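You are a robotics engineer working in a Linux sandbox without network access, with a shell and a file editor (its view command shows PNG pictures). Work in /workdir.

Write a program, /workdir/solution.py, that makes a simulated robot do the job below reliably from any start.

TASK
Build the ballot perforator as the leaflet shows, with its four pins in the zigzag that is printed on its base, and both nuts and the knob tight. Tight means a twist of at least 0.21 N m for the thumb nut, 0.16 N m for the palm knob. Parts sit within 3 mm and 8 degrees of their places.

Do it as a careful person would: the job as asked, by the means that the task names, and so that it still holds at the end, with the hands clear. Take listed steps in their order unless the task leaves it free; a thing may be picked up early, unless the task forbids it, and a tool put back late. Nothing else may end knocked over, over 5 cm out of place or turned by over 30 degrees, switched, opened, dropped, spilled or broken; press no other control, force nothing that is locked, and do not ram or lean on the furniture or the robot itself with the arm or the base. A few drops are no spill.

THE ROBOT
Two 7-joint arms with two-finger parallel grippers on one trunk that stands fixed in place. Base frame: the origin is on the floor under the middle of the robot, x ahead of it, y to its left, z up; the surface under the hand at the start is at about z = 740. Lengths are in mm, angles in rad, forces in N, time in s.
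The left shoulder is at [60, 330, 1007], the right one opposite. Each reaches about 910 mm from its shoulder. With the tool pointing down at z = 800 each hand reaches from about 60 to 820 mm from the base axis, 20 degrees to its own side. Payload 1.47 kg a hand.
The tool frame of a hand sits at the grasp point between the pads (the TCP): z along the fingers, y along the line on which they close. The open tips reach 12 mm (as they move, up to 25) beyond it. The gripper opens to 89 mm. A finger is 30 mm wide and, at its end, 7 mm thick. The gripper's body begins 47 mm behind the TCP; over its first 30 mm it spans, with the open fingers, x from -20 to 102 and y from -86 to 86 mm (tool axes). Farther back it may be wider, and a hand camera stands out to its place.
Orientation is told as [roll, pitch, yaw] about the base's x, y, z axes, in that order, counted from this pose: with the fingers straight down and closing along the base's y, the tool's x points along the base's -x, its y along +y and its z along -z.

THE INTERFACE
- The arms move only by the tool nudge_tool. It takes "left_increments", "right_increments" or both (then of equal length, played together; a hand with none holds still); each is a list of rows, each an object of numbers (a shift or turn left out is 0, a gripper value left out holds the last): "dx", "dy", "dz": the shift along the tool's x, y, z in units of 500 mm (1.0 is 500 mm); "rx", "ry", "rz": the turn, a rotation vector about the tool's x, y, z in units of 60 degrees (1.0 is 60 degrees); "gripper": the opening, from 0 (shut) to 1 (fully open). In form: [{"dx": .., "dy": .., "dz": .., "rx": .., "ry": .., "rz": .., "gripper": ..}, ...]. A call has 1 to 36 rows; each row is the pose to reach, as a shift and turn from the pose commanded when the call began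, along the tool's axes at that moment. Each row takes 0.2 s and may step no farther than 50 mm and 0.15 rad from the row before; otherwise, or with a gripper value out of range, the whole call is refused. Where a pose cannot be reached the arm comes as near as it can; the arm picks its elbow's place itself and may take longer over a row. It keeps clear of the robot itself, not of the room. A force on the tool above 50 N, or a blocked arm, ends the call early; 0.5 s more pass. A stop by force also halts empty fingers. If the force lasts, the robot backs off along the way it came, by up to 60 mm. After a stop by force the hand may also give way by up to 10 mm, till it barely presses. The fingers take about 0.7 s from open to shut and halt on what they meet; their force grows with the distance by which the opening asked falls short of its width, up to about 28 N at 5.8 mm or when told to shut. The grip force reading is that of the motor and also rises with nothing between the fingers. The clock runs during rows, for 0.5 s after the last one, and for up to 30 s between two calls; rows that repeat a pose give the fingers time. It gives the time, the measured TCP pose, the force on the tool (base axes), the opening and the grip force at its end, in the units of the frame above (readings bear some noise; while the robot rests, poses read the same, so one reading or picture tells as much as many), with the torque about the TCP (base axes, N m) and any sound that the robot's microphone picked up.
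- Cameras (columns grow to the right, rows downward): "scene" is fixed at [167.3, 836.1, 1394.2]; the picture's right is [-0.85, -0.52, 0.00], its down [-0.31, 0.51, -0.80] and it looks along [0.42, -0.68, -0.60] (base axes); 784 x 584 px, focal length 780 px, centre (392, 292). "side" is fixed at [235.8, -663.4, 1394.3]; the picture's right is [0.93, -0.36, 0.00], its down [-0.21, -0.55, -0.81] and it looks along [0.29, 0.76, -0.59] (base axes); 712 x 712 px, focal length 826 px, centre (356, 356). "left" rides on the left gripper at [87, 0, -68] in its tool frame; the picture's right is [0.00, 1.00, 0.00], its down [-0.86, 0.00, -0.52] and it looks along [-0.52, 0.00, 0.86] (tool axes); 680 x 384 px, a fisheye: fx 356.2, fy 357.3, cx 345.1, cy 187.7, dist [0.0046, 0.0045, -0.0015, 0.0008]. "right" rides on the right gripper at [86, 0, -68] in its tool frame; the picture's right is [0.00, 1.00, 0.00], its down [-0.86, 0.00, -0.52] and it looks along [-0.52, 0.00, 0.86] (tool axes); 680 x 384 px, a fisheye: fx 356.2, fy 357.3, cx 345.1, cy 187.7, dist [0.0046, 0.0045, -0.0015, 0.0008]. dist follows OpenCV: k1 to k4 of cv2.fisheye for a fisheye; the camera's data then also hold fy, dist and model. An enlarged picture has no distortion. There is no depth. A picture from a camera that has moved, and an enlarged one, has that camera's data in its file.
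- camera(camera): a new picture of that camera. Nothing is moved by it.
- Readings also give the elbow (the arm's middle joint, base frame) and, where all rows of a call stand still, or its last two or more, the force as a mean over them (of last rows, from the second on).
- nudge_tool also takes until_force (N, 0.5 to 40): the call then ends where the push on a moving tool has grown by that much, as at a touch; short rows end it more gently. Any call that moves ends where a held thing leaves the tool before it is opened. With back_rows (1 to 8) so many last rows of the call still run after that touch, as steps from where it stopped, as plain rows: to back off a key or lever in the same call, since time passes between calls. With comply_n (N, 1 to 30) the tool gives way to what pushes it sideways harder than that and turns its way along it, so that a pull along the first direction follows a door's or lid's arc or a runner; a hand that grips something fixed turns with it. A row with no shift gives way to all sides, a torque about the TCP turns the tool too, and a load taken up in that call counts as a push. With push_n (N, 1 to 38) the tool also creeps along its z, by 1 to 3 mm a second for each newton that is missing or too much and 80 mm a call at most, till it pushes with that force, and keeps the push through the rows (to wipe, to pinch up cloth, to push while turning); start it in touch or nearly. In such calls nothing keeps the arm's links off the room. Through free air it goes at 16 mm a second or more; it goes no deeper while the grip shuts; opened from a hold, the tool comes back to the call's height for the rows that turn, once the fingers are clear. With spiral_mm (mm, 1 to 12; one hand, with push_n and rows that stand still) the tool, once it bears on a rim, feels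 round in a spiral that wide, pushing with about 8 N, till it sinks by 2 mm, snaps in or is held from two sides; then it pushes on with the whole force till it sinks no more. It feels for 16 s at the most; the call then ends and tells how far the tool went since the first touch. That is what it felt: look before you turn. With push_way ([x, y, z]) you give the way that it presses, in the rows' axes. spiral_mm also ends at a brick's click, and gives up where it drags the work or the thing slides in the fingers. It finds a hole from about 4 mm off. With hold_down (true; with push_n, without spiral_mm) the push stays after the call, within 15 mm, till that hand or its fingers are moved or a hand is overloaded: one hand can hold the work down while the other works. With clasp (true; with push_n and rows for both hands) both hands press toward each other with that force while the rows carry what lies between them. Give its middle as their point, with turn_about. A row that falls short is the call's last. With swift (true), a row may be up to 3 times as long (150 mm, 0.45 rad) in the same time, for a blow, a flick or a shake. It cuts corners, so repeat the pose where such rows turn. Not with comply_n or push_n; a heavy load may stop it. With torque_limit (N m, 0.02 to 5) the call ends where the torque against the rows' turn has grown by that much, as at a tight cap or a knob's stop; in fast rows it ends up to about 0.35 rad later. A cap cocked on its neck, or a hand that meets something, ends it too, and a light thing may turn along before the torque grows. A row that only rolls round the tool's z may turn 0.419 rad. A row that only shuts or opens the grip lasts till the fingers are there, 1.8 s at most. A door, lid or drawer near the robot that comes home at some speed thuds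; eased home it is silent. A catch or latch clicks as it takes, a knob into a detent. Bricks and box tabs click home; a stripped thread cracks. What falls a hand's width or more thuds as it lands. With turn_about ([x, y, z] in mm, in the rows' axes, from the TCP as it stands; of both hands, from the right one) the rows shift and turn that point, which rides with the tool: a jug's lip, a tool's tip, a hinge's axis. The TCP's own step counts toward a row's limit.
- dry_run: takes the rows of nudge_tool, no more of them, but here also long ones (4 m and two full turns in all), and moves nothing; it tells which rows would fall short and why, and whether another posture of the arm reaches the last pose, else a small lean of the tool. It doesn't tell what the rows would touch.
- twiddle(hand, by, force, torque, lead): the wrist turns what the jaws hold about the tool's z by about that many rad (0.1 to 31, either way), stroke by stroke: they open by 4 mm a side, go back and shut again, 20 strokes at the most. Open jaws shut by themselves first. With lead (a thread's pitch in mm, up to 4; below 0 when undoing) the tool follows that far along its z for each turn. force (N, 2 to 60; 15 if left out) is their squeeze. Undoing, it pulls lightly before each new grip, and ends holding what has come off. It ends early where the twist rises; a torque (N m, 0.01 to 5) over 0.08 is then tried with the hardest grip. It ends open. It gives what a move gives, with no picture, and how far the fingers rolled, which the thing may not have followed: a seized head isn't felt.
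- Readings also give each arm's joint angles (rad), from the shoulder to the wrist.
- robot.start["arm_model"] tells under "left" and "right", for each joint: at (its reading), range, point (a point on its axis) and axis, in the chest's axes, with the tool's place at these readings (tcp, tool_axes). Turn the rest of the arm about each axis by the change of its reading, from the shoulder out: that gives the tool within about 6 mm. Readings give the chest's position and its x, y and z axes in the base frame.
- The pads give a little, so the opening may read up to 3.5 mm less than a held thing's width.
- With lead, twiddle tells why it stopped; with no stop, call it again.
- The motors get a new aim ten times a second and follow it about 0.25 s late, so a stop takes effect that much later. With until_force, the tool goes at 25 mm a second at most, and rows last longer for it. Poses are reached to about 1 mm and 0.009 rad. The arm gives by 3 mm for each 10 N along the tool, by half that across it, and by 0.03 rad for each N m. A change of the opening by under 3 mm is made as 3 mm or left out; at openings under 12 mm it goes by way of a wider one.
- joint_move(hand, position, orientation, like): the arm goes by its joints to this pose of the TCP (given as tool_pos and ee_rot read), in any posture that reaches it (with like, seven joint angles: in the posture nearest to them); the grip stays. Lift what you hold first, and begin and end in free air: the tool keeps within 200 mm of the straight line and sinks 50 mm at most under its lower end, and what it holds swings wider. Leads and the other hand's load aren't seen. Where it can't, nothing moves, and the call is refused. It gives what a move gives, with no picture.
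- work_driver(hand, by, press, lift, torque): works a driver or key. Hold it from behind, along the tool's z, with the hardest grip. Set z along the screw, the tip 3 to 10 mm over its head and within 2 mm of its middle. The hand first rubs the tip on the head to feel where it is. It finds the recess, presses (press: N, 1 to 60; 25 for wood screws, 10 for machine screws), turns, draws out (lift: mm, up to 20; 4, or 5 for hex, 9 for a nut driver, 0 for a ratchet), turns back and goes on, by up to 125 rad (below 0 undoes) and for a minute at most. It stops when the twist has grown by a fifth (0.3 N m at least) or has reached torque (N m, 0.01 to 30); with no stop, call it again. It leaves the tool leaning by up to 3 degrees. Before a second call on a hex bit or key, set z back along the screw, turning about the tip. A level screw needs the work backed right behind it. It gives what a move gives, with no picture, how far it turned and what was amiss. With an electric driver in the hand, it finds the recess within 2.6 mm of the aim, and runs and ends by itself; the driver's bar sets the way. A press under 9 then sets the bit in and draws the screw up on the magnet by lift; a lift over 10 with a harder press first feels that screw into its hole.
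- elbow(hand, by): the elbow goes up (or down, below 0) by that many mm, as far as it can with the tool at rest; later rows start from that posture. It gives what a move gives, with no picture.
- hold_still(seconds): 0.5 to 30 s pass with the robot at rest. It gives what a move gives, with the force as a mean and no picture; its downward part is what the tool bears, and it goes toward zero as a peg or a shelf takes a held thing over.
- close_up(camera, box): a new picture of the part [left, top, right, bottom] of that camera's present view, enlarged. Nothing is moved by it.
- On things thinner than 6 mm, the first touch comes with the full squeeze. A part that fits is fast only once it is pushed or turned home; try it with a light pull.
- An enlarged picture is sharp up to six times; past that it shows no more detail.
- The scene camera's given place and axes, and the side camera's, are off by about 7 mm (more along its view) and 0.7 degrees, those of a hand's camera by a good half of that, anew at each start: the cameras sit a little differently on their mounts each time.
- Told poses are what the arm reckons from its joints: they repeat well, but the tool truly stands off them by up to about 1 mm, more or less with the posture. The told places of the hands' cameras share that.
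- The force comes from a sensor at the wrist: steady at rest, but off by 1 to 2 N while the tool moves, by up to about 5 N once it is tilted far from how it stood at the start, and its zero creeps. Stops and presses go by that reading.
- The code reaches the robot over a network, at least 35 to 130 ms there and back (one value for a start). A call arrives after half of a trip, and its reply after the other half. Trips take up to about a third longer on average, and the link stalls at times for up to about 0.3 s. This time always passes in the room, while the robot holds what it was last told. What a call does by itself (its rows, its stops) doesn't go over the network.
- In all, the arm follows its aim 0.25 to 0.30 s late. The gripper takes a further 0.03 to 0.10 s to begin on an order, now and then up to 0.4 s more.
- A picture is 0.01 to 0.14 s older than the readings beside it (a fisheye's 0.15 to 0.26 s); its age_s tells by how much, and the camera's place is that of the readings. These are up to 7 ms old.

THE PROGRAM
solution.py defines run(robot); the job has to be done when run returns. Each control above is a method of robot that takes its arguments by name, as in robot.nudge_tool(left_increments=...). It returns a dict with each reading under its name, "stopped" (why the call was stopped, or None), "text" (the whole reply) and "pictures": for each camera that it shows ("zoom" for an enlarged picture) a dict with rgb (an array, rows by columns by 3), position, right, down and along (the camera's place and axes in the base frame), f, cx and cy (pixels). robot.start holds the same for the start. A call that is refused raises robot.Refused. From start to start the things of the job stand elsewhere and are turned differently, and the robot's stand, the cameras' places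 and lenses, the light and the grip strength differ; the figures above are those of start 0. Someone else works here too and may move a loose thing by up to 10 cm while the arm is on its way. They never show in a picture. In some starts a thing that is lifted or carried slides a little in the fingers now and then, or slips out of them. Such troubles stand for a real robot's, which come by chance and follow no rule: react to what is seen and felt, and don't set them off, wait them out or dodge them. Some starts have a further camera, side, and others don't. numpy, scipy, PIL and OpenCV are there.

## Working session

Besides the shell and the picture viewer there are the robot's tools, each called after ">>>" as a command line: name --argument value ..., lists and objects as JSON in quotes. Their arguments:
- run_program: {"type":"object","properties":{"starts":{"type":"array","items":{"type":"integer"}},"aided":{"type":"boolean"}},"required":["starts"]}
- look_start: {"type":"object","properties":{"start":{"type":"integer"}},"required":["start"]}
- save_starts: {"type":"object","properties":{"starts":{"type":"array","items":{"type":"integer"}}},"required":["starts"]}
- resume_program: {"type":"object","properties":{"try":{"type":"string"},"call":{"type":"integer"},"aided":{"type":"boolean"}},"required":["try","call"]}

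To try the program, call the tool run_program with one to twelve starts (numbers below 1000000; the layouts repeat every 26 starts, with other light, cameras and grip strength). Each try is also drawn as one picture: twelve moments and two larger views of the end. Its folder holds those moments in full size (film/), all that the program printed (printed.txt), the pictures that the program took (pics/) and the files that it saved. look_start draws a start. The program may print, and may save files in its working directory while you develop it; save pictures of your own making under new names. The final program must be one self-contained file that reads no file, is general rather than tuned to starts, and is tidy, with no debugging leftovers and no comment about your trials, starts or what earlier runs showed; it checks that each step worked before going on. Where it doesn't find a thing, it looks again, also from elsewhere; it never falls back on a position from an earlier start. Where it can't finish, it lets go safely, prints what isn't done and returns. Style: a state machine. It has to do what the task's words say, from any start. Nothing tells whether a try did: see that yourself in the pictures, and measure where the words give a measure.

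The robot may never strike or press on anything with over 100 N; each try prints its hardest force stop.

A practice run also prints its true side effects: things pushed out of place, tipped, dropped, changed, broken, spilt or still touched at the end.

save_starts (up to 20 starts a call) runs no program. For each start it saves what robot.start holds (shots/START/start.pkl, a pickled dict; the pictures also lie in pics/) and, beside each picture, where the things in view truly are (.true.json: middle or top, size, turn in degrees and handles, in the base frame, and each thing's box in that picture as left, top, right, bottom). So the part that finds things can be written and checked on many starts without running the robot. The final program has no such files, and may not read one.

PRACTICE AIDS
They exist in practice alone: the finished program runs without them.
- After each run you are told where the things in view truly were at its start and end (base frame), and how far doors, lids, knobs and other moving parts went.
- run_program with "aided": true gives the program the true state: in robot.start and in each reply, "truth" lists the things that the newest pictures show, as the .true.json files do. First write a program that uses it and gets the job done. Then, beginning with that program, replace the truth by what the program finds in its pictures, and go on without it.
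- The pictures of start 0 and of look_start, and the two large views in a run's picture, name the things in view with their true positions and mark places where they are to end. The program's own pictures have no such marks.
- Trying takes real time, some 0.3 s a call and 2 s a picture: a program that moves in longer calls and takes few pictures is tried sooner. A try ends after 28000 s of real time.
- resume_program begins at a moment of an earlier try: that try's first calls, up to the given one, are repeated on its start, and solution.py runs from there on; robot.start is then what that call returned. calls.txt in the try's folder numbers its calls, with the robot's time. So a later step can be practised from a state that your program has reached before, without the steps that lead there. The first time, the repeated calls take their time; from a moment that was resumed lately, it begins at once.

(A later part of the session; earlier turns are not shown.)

```bash
cd /workdir && ls -R runs/003_start0; cat runs/003_start0/calls.txt; tail -n +120 /tmp/all.txt | grep -E "==|base|rest|plate"
```

```text
runs/003_start0:
calls.txt
film
film.png
pics
printed.txt
solution.py

runs/003_start0/film:
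00_0s.png
01_0s.png
02_0s.png
03_0s.png
04_0s.png
05_0s.png
06_1s.png
07_1s.png
08_1s.png
09_1s.png
10_1s.png
11_1s.png

runs/003_start0/pics:
000_left.json
000_left.png
000_right.json
000_right.png
000_scene.json
000_scene.png
000_side.json
000_side.png
001_zoom.json
001_zoom.png
002_zoom.json
002_zoom.png
003_zoom.json
003_zoom.png
004_zoom.json
004_zoom.png
005_zoom.json
005_zoom.png
006_zoom.json
006_zoom.png
007_zoom.json
007_zoom.png
008_zoom.json
008_zoom.png
009_zoom.json
009_zoom.png
010_zoom.json
010_zoom.png
011_zoom.json
011_zoom.png
1 0.1 s close_up
2 0.2 s close_up
3 0.2 s close_up
4 0.3 s close_up
5 0.4 s close_up
6 0.4 s close_up
7 0.5 s close_up
8 0.6 s close_up
9 0.7 s close_up
10 0.7 s close_up
11 0.8 s close_up
== 7 ['scene', 'right', 'left', 'side'] [385.9, 255.9, 1092.4] [451.5, -100.5, 1036.6] [-0.2, 0.0, 1007.0]
   die plate [402.0, 346.0, 744.0] [150.0, 52.0, 8.0] -60.0 0 [740.0, 748.0]
   guide plate [702.0, 409.0, 757.0] [150.0, 52.0, 10.0] -79.0 0 [752.0, 762.0]
   perforator base [615.0, 169.0, 792.0] [190.0, 100.0, 105.0] -93.0 0 [740.0, 845.0]
   pin plate [790.0, -138.0, 744.0] [150.0, 52.0, 8.0] 2.0 0 [740.0, 748.0]
   plate rest [605.0, -89.0, 746.0] [136.0, 150.0, 12.0] -92.0 0 [740.0, 752.0]
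   press plate [597.0, -149.0, 762.0] [150.0, 52.0, 21.0] 37.0 0 [752.0, 773.0]
== 8 ['scene', 'right', 'left', 'side'] [438.2, 343.5, 997.0] [455.6, -82.2, 999.1] [-0.0, -0.1, 1007.1]
   die plate [529.0, 457.0, 750.0] [150.0, 52.0, 8.0] 120.0 14 [740.0, 760.0]
   guide plate [680.0, 378.0, 755.0] [150.0, 52.0, 10.0] -90.0 7 [740.0, 770.0]
   perforator base [595.0, 140.0, 792.0] [190.0, 100.0, 105.0] -90.0 0 [740.0, 845.0]
   pin plate [386.0, 115.0, 744.0] [150.0, 52.0, 8.0] 74.0 0 [740.0, 748.0]
   plate rest [623.0, -106.0, 746.0] [136.0, 150.0, 12.0] -82.0 0 [740.0, 752.0]
   plate rest [637.0, 437.0, 746.0] [136.0, 150.0, 12.0] -74.0 0 [740.0, 752.0]
   press plate [583.0, -207.0, 756.0] [150.0, 52.0, 21.0] -172.0 14 [740.0, 773.0]
== 9 ['scene', 'right', 'left', 'side'] [449.0, 304.2, 1009.8] [453.2, -94.4, 1052.0] [0.1, 0.0, 1007.1]
   die plate [595.0, 524.0, 744.0] [150.0, 52.0, 8.0] 158.0 0 [740.0, 748.0]
   guide plate [597.0, 318.0, 755.0] [150.0, 52.0, 10.0] 103.0 0 [750.0, 760.0]
   perforator base [483.0, 111.0, 792.0] [190.0, 100.0, 105.0] -144.0 0 [740.0, 845.0]
   pin plate [475.0, -87.0, 751.0] [150.0, 52.0, 8.0] 151.0 9 [740.0, 762.0]
   plate rest [534.0, 362.0, 746.0] [136.0, 150.0, 12.0] -75.0 0 [740.0, 752.0]
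   plate rest [588.0, -89.0, 746.0] [136.0, 150.0, 12.0] -103.0 0 [740.0, 752.0]
   press plate [706.0, -54.0, 759.0] [150.0, 52.0, 21.0] -176.0 6 [740.0, 778.0]
== 10 ['scene', 'right', 'left', 'side'] [495.9, 395.0, 1022.5] [454.4, -88.1, 1005.8] [-0.2, 0.1, 1007.0]
   die plate [597.0, 428.0, 747.0] [150.0, 52.0, 8.0] 31.0 3 [740.0, 755.0]
   guide plate [827.0, 478.0, 745.0] [150.0, 52.0, 10.0] 112.0 0 [740.0, 750.0]
   perforator base [645.0, 190.0, 792.0] [190.0, 100.0, 105.0] -90.0 0 [740.0, 845.0]
   pin plate [541.0, 26.0, 752.0] [150.0, 52.0, 8.0] 2.0 18 [740.0, 763.0]
   plate rest [603.0, 462.0, 746.0] [136.0, 150.0, 12.0] -58.0 0 [740.0, 752.0]
   plate rest [616.0, -60.0, 746.0] [136.0, 150.0, 12.0] -94.0 0 [740.0, 752.0]
   press plate [511.0, 187.0, 750.0] [150.0, 52.0, 21.0] -135.0 0 [740.0, 761.0]
== 11 ['scene', 'right', 'left', 'side'] [422.0, 291.0, 1020.0] [384.3, -76.7, 1089.7] [-0.0, 0.0, 1007.0]
   die plate [610.0, 568.0, 756.0] [150.0, 52.0, 8.0] 46.0 1 [751.0, 761.0]
   guide plate [535.0, 408.0, 752.0] [150.0, 52.0, 10.0] -14.0 8 [740.0, 764.0]
   perforator base [495.0, 205.0, 792.0] [190.0, 100.0, 105.0] -85.0 0 [740.0, 845.0]
   pin plate [725.0, -214.0, 744.0] [150.0, 52.0, 8.0] -16.0 0 [740.0, 748.0]
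   plate rest [588.0, -28.0, 746.0] [136.0, 150.0, 12.0] -93.0 0 [740.0, 752.0]
   plate rest [592.0, 497.0, 746.0] [136.0, 150.0, 12.0] -127.0 0 [740.0, 752.0]
   press plate [461.0, 6.0, 750.0] [150.0, 52.0, 21.0] -12.0 0 [740.0, 761.0]
== 12 ['scene', 'right', 'left', 'side'] [442.5, 299.5, 987.5] [446.2, -122.6, 999.1] [-0.2, -0.0, 1006.9]
   die plate [490.0, 443.0, 753.0] [150.0, 52.0, 8.0] 10.0 6 [740.0, 765.0]
   guide plate [654.0, 346.0, 752.0] [150.0, 52.0, 10.0] -96.0 6 [740.0, 765.0]
   perforator base [614.0, 150.0, 792.0] [190.0, 100.0, 105.0] -91.0 0 [740.0, 845.0]
   pin plate [423.0, -135.0, 744.0] [150.0, 52.0, 8.0] -66.0 0 [740.0, 748.0]
   plate rest [575.0, -139.0, 746.0] [136.0, 150.0, 12.0] -96.0 0 [740.0, 752.0]
   plate rest [595.0, 375.0, 746.0] [136.0, 150.0, 12.0] -90.0 0 [740.0, 752.0]
   press plate [622.0, -231.0, 760.0] [150.0, 52.0, 21.0] 79.0 7 [740.0, 780.0]
== 13 ['scene', 'right', 'left', 'side'] [454.6, 336.0, 987.4] [380.3, -93.3, 1072.3] [-0.0, 0.0, 1007.1]
   die plate [474.0, 384.0, 750.0] [150.0, 52.0, 8.0] -65.0 13 [740.0, 760.0]
   guide plate [659.0, 484.0, 755.0] [150.0, 52.0, 10.0] 101.0 0 [750.0, 760.0]
   perforator base [486.0, 187.0, 792.0] [190.0, 100.0, 105.0] 43.0 0 [740.0, 845.0]
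   pin plate [430.0, -157.0, 744.0] [150.0, 52.0, 8.0] -88.0 0 [740.0, 748.0]
   plate rest [590.0, 419.0, 746.0] [136.0, 150.0, 12.0] -87.0 0 [740.0, 752.0]
   plate rest [614.0, -115.0, 746.0] [136.0, 150.0, 12.0] -98.0 0 [740.0, 752.0]
   press plate [669.0, -163.0, 760.0] [150.0, 52.0, 21.0] 88.0 7 [740.0, 781.0]
== 14 ['scene', 'right', 'left', 'side'] [396.4, 238.8, 1055.1] [422.5, -188.9, 1056.4] [0.1, 0.1, 1007.1]
   die plate [446.0, 272.0, 744.0] [150.0, 52.0, 8.0] 4.0 0 [740.0, 748.0]
   guide plate [603.0, 448.0, 756.0] [150.0, 52.0, 10.0] 118.0 25 [740.0, 771.0]
   perforator base [470.0, 132.0, 792.0] [190.0, 100.0, 105.0] -172.0 0 [740.0, 845.0]
   pin plate [436.0, -60.0, 744.0] [150.0, 52.0, 8.0] 55.0 0 [740.0, 748.0]
   plate rest [532.0, 414.0, 746.0] [136.0, 150.0, 12.0] -62.0 0 [740.0, 752.0]
   plate rest [588.0, -136.0, 746.0] [136.0, 150.0, 12.0] -85.0 0 [740.0, 752.0]
   press plate [603.0, -190.0, 762.0] [150.0, 52.0, 21.0] -61.0 6 [744.0, 781.0]
== 15 ['scene', 'right', 'left', 'side'] [442.1, 224.2, 1065.2] [364.4, -144.3, 1080.2] [0.0, 0.0, 1006.9]
   die plate [392.0, 363.0, 751.0] [150.0, 52.0, 8.0] -150.0 6 [740.0, 761.0]
   guide plate [540.0, 359.0, 757.0] [150.0, 52.0, 10.0] -89.0 0 [752.0, 762.0]
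   perforator base [489.0, 99.0, 792.0] [190.0, 100.0, 105.0] 98.0 0 [740.0, 845.0]
   pin plate [472.0, -102.0, 750.0] [150.0, 52.0, 8.0] -62.0 5 [740.0, 761.0]
   plate rest [495.0, 358.0, 746.0] [136.0, 150.0, 12.0] -89.0 0 [740.0, 752.0]
   plate rest [595.0, -95.0, 746.0] [136.0, 150.0, 12.0] -90.0 0 [740.0, 752.0]
   press plate [803.0, -143.0, 750.0] [150.0, 52.0, 21.0] 14.0 0 [740.0, 761.0]
== 16 ['scene', 'right', 'left', 'side'] [375.5, 270.3, 1068.8] [374.5, -114.2, 1088.9] [-0.1, -0.1, 1007.0]
   die plate [452.0, 351.0, 744.0] [150.0, 52.0, 8.0] -142.0 0 [740.0, 748.0]
   guide plate [429.0, 108.0, 745.0] [150.0, 52.0, 10.0] -88.0 0 [740.0, 750.0]
   perforator base [615.0, 178.0, 792.0] [190.0, 100.0, 105.0] -94.0 0 [740.0, 845.0]
   pin plate [493.0, -35.0, 744.0] [150.0, 52.0, 8.0] 16.0 0 [740.0, 748.0]
   plate rest [499.0, -134.0, 746.0] [136.0, 150.0, 12.0] -72.0 0 [740.0, 752.0]
   plate rest [595.0, 375.0, 746.0] [136.0, 150.0, 12.0] -90.0 0 [740.0, 752.0]
   press plate [593.0, -225.0, 758.0] [150.0, 52.0, 21.0] -101.0 5 [740.0, 776.0]
== 17 ['scene', 'right', 'left', 'side'] [493.3, 347.0, 1034.6] [439.4, -145.5, 1055.7] [-0.0, -0.0, 1007.0]
   die plate [468.0, 448.0, 744.0] [150.0, 52.0, 8.0] -100.0 0 [740.0, 748.0]
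   guide plate [663.0, 341.0, 757.0] [150.0, 52.0, 10.0] -99.0 0 [752.0, 762.0]
   perforator base [595.0, 140.0, 792.0] [190.0, 100.0, 105.0] -90.0 0 [740.0, 845.0]
   pin plate [501.0, -50.0, 753.0] [150.0, 52.0, 8.0] 54.0 7 [740.0, 767.0]
   plate rest [588.0, -91.0, 746.0] [136.0, 150.0, 12.0] -92.0 0 [740.0, 752.0]
   plate rest [618.0, 348.0, 746.0] [136.0, 150.0, 12.0] -99.0 0 [740.0, 752.0]
   press plate [689.0, -222.0, 757.0] [150.0, 52.0, 21.0] 107.0 5 [740.0, 774.0]
== 18 ['scene', 'right', 'left', 'side'] [400.7, 352.9, 1080.9] [461.6, -30.8, 1031.0] [0.0, -0.1, 1007.1]
   die plate [600.0, 381.0, 756.0] [150.0, 52.0, 8.0] 86.0 6 [744.0, 768.0]
   guide plate [677.0, 461.0, 752.0] [150.0, 52.0, 10.0] -79.0 5 [740.0, 763.0]
   perforator base [496.0, 134.0, 792.0] [190.0, 100.0, 105.0] 101.0 0 [740.0, 845.0]
   pin plate [476.0, -111.0, 751.0] [150.0, 52.0, 8.0] -51.0 5 [740.0, 761.0]
   plate rest [595.0, -95.0, 746.0] [136.0, 150.0, 12.0] -90.0 0 [740.0, 752.0]
   plate rest [613.0, 328.0, 746.0] [136.0, 150.0, 12.0] -85.0 0 [740.0, 752.0]
   press plate [769.0, -208.0, 750.0] [150.0, 52.0, 21.0] 97.0 0 [740.0, 761.0]
== 19 ['scene', 'right', 'left', 'side'] [455.3, 275.0, 1020.3] [436.6, -154.7, 1063.9] [0.0, -0.1, 1007.0]
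   die plate [459.0, 147.0, 744.0] [150.0, 52.0, 8.0] -129.0 0 [740.0, 748.0]
   guide plate [423.0, 335.0, 745.0] [150.0, 52.0, 10.0] -93.0 0 [740.0, 750.0]
   perforator base [620.0, 141.0, 792.0] [190.0, 100.0, 105.0] -96.0 0 [740.0, 845.0]
   pin plate [510.0, -161.0, 755.0] [150.0, 52.0, 8.0] 73.0 8 [740.0, 770.0]
   plate rest [586.0, -86.0, 746.0] [136.0, 150.0, 12.0] -91.0 0 [740.0, 752.0]
   plate rest [595.0, 375.0, 746.0] [136.0, 150.0, 12.0] -90.0 0 [740.0, 752.0]
   press plate [631.0, -87.0, 762.0] [150.0, 52.0, 21.0] -91.0 0 [752.0, 773.0]
== 20 ['scene', 'right', 'left', 'side'] [445.4, 295.8, 1045.4] [387.0, -60.5, 1062.2] [-0.1, 0.0, 1007.2]
   die plate [526.0, 407.0, 756.0] [150.0, 52.0, 8.0] -96.0 0 [752.0, 760.0]
   guide plate [635.0, 445.0, 754.0] [150.0, 52.0, 10.0] 57.0 7 [740.0, 769.0]
   perforator base [503.0, 155.0, 792.0] [190.0, 100.0, 105.0] 170.0 0 [740.0, 845.0]
   pin plate [446.0, 26.0, 752.0] [150.0, 52.0, 8.0] -162.0 6 [740.0, 764.0]
   plate rest [540.0, -42.0, 746.0] [136.0, 150.0, 12.0] -107.0 0 [740.0, 752.0]
   plate rest [576.0, 380.0, 746.0] [136.0, 150.0, 12.0] -99.0 0 [740.0, 752.0]
   press plate [507.0, -150.0, 758.0] [150.0, 52.0, 21.0] 128.0 6 [740.0, 775.0]
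== 21 ['scene', 'right', 'left', 'side'] [400.6, 231.5, 1068.7] [442.3, -136.0, 995.7] [0.0, 0.2, 1006.8]
   die plate [609.0, 461.0, 756.0] [150.0, 52.0, 8.0] -136.0 0 [752.0, 760.0]
   guide plate [389.0, 409.0, 745.0] [150.0, 52.0, 10.0] -92.0 0 [740.0, 750.0]
   perforator base [595.0, 100.0, 792.0] [190.0, 100.0, 105.0] -90.0 0 [740.0, 845.0]
   pin plate [509.0, -118.0, 751.0] [150.0, 52.0, 8.0] -74.0 6 [740.0, 762.0]
   plate rest [595.0, -106.0, 746.0] [136.0, 150.0, 12.0] -88.0 0 [740.0, 752.0]
   plate rest [602.0, 391.0, 746.0] [136.0, 150.0, 12.0] -71.0 0 [740.0, 752.0]
   press plate [640.0, -104.0, 762.0] [150.0, 52.0, 21.0] -88.0 0 [752.0, 773.0]
== 22 ['scene', 'right', 'left', 'side'] [427.2, 178.3, 1052.5] [447.0, -121.5, 1032.2] [-0.0, 0.1, 1006.9]
   die plate [508.0, 419.0, 756.0] [150.0, 52.0, 8.0] -91.0 0 [752.0, 760.0]
   guide plate [709.0, 474.0, 745.0] [150.0, 52.0, 10.0] -101.0 0 [740.0, 750.0]
   perforator base [584.0, 135.0, 792.0] [190.0, 100.0, 105.0] -84.0 0 [740.0, 845.0]
   pin plate [443.0, -199.0, 744.0] [150.0, 52.0, 8.0] -159.0 0 [740.0, 748.0]
   plate rest [553.0, 419.0, 746.0] [136.0, 150.0, 12.0] -91.0 0 [740.0, 752.0]
   plate rest [612.0, -99.0, 746.0] [136.0, 150.0, 12.0] -79.0 0 [740.0, 752.0]
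   press plate [611.0, -60.0, 760.0] [150.0, 52.0, 21.0] 166.0 10 [740.0, 779.0]
== 23 ['scene', 'right', 'left', 'side'] [447.6, 363.8, 995.7] [457.5, -72.5, 1004.0] [-0.1, 0.1, 1006.9]
   die plate [371.0, 339.0, 744.0] [150.0, 52.0, 8.0] 161.0 0 [740.0, 748.0]
   guide plate [633.0, 500.0, 752.0] [150.0, 52.0, 10.0] 99.0 5 [740.0, 765.0]
   perforator base [630.0, 194.0, 792.0] [190.0, 100.0, 105.0] -83.0 0 [740.0, 845.0]
   pin plate [439.0, -11.0, 744.0] [150.0, 52.0, 8.0] 35.0 0 [740.0, 748.0]
   plate rest [570.0, -24.0, 746.0] [136.0, 150.0, 12.0] -105.0 0 [740.0, 752.0]
   plate rest [593.0, 404.0, 746.0] [136.0, 150.0, 12.0] -92.0 0 [740.0, 752.0]
   press plate [651.0, -9.0, 760.0] [150.0, 52.0, 21.0] 58.0 7 [740.0, 780.0]
== 24 ['scene', 'right', 'left', 'side'] [408.6, 343.4, 1025.8] [389.9, -37.5, 1067.3] [-0.1, 0.1, 1007.0]
   die plate [629.0, 529.0, 755.0] [150.0, 52.0, 8.0] -90.0 8 [740.0, 770.0]
   guide plate [830.0, 572.0, 745.0] [150.0, 52.0, 10.0] -139.0 0 [740.0, 750.0]
   perforator base [645.0, 240.0, 792.0] [190.0, 100.0, 105.0] -90.0 0 [740.0, 845.0]
   pin plate [433.0, 207.0, 744.0] [150.0, 52.0, 8.0] -98.0 0 [740.0, 748.0]
   plate rest [648.0, 456.0, 746.0] [136.0, 150.0, 12.0] -87.0 0 [740.0, 752.0]
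   plate rest [656.0, -22.0, 746.0] [136.0, 150.0, 12.0] -84.0 0 [740.0, 752.0]
   press plate [608.0, -11.0, 762.0] [150.0, 52.0, 21.0] -86.0 0 [752.0, 773.0]
== 25 ['scene', 'right', 'left', 'side'] [390.6, 247.8, 1063.8] [483.4, -89.9, 1027.3] [-0.2, 0.3, 1007.2]
   die plate [623.0, 344.0, 755.0] [150.0, 52.0, 8.0] -125.0 11 [740.0, 769.0]
   guide plate [648.0, 521.0, 752.0] [150.0, 52.0, 10.0] 65.0 5 [740.0, 764.0]
   perforator base [575.0, 178.0, 792.0] [190.0, 100.0, 105.0] 176.0 0 [740.0, 845.0]
   pin plate [675.0, -248.0, 744.0] [150.0, 52.0, 8.0] 151.0 0 [740.0, 748.0]
   plate rest [586.0, 378.0, 746.0] [136.0, 150.0, 12.0] -62.0 0 [740.0, 752.0]
   plate rest [595.0, -95.0, 746.0] [136.0, 150.0, 12.0] -90.0 0 [740.0, 752.0]
   press plate [553.0, -56.0, 760.0] [150.0, 52.0, 21.0] -13.0 8 [744.0, 777.0]
```

View /workdir/runs/003_start0/pics/001_zoom.png

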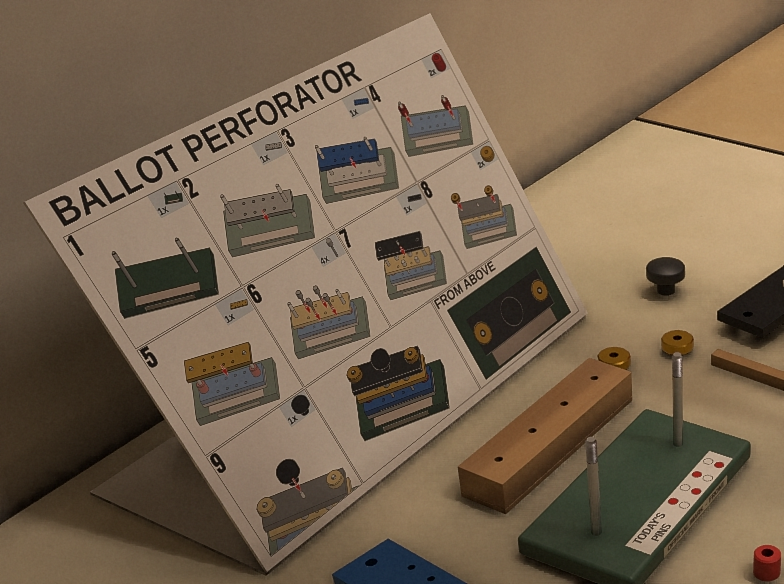

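```bash
cd /workdir && mkdir -p dev v && cat > dev/mont.py <<'E'
import sys,cv2,numpy as np
def mont(files,out,cols=2,w=None,labels=None):
    ims=[cv2.imread(f) if isinstance(f,str) else f for f in files]
    if w: ims=[cv2.resize(i,(w,int(i.shape[0]*w/i.shape[1])),interpolation=cv2.INTER_AREA) for i in ims]
    H=max(i.shape[0] for i in ims);W=max(i.shape[1] for i in ims)
    rows=(len(ims)+cols-1)//cols
    M=np.zeros((rows*H,cols*W,3),np.uint8)
    for k,i in enumerate(ims):
        M[k//cols*H:k//cols*H+i.shape[0],k%cols*W:k%cols*W+i.shape[1]]=i
        lab=labels[k] if labels else (files[k][-22:] if isinstance(files[k],str) else '')
        cv2.putText(M,lab,(k%cols*W+3,k//cols*H+12),0,0.4,(0,255,255),1)
    cv2.imwrite(out,M)
if __name__=='__main__':
    mont(sys.argv[4:],sys.argv[1],int(sys.argv[2]),int(sys.argv[3]) or None)
E
python3 dev/mont.py v/a.png 2 0 runs/003_start0/pics/00{2,3,4,5}_zoom.png; python3 dev/mont.py v/b.png 2 0 runs/003_start0/pics/00{6,7,8,9}_zoom.png
```

```text
(no output)
```

View /workdir/v/a.png

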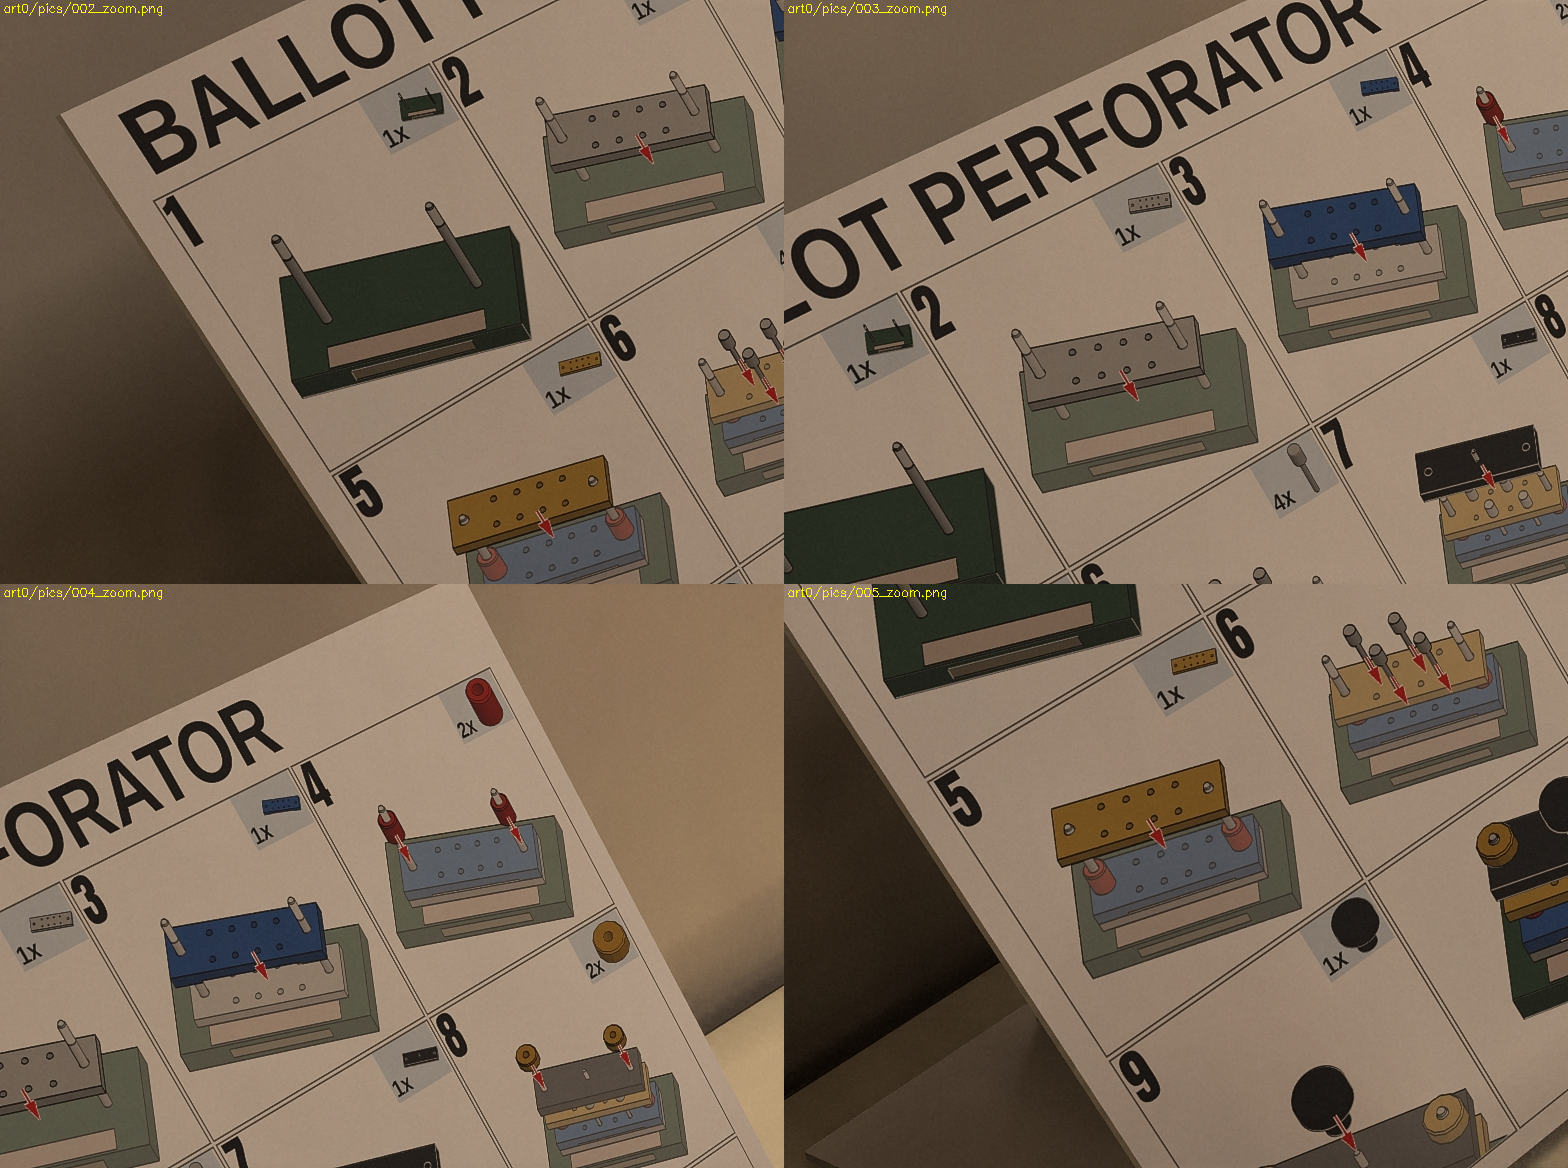

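View /workdir/v/b.png

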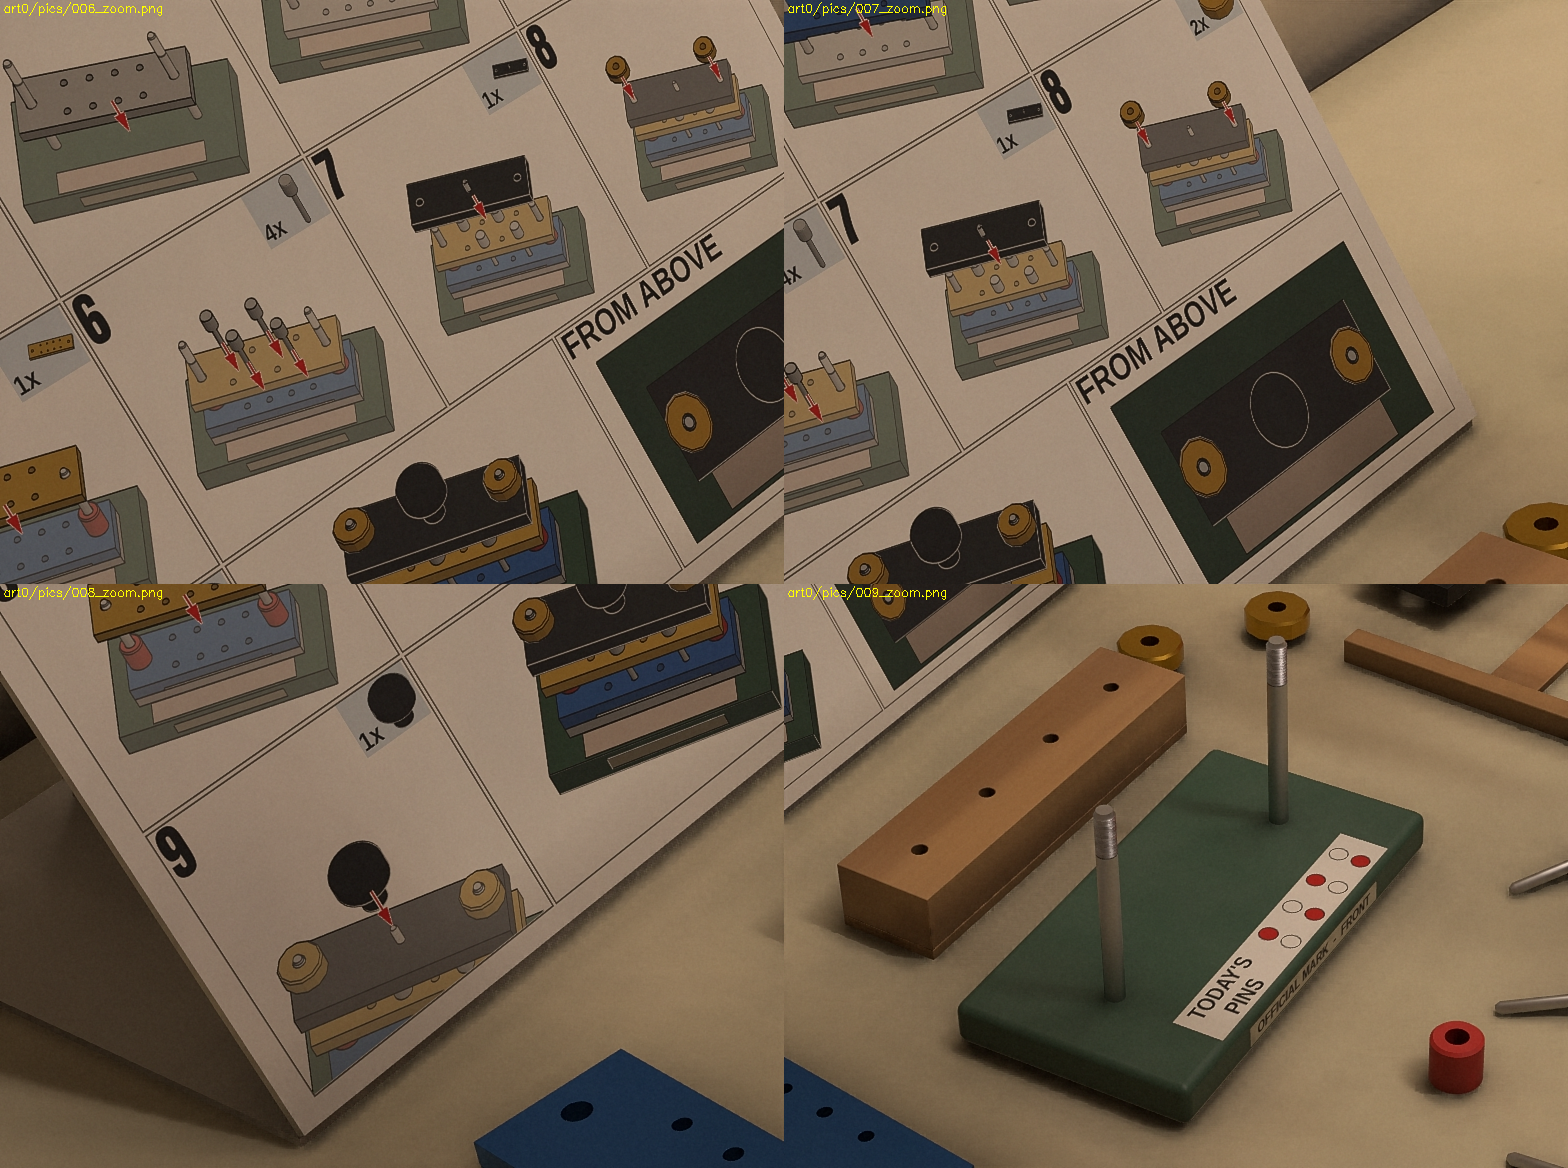

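```bash
cd /workdir && python3 dev/mont.py v/a.png 3 660 shots/{1,2,3,4,5,6,7,8,9}/pics/000_scene.png; python3 dev/mont.py v/b.png 3 660 shots/{10,11,12,13,14,15,16,17,18}/pics/000_scene.png;  python3 dev/mont.py v/c.png 3 660 shots/{19,20,21,22,23,24,25}/pics/000_scene.png
```

```text
(no output)
```

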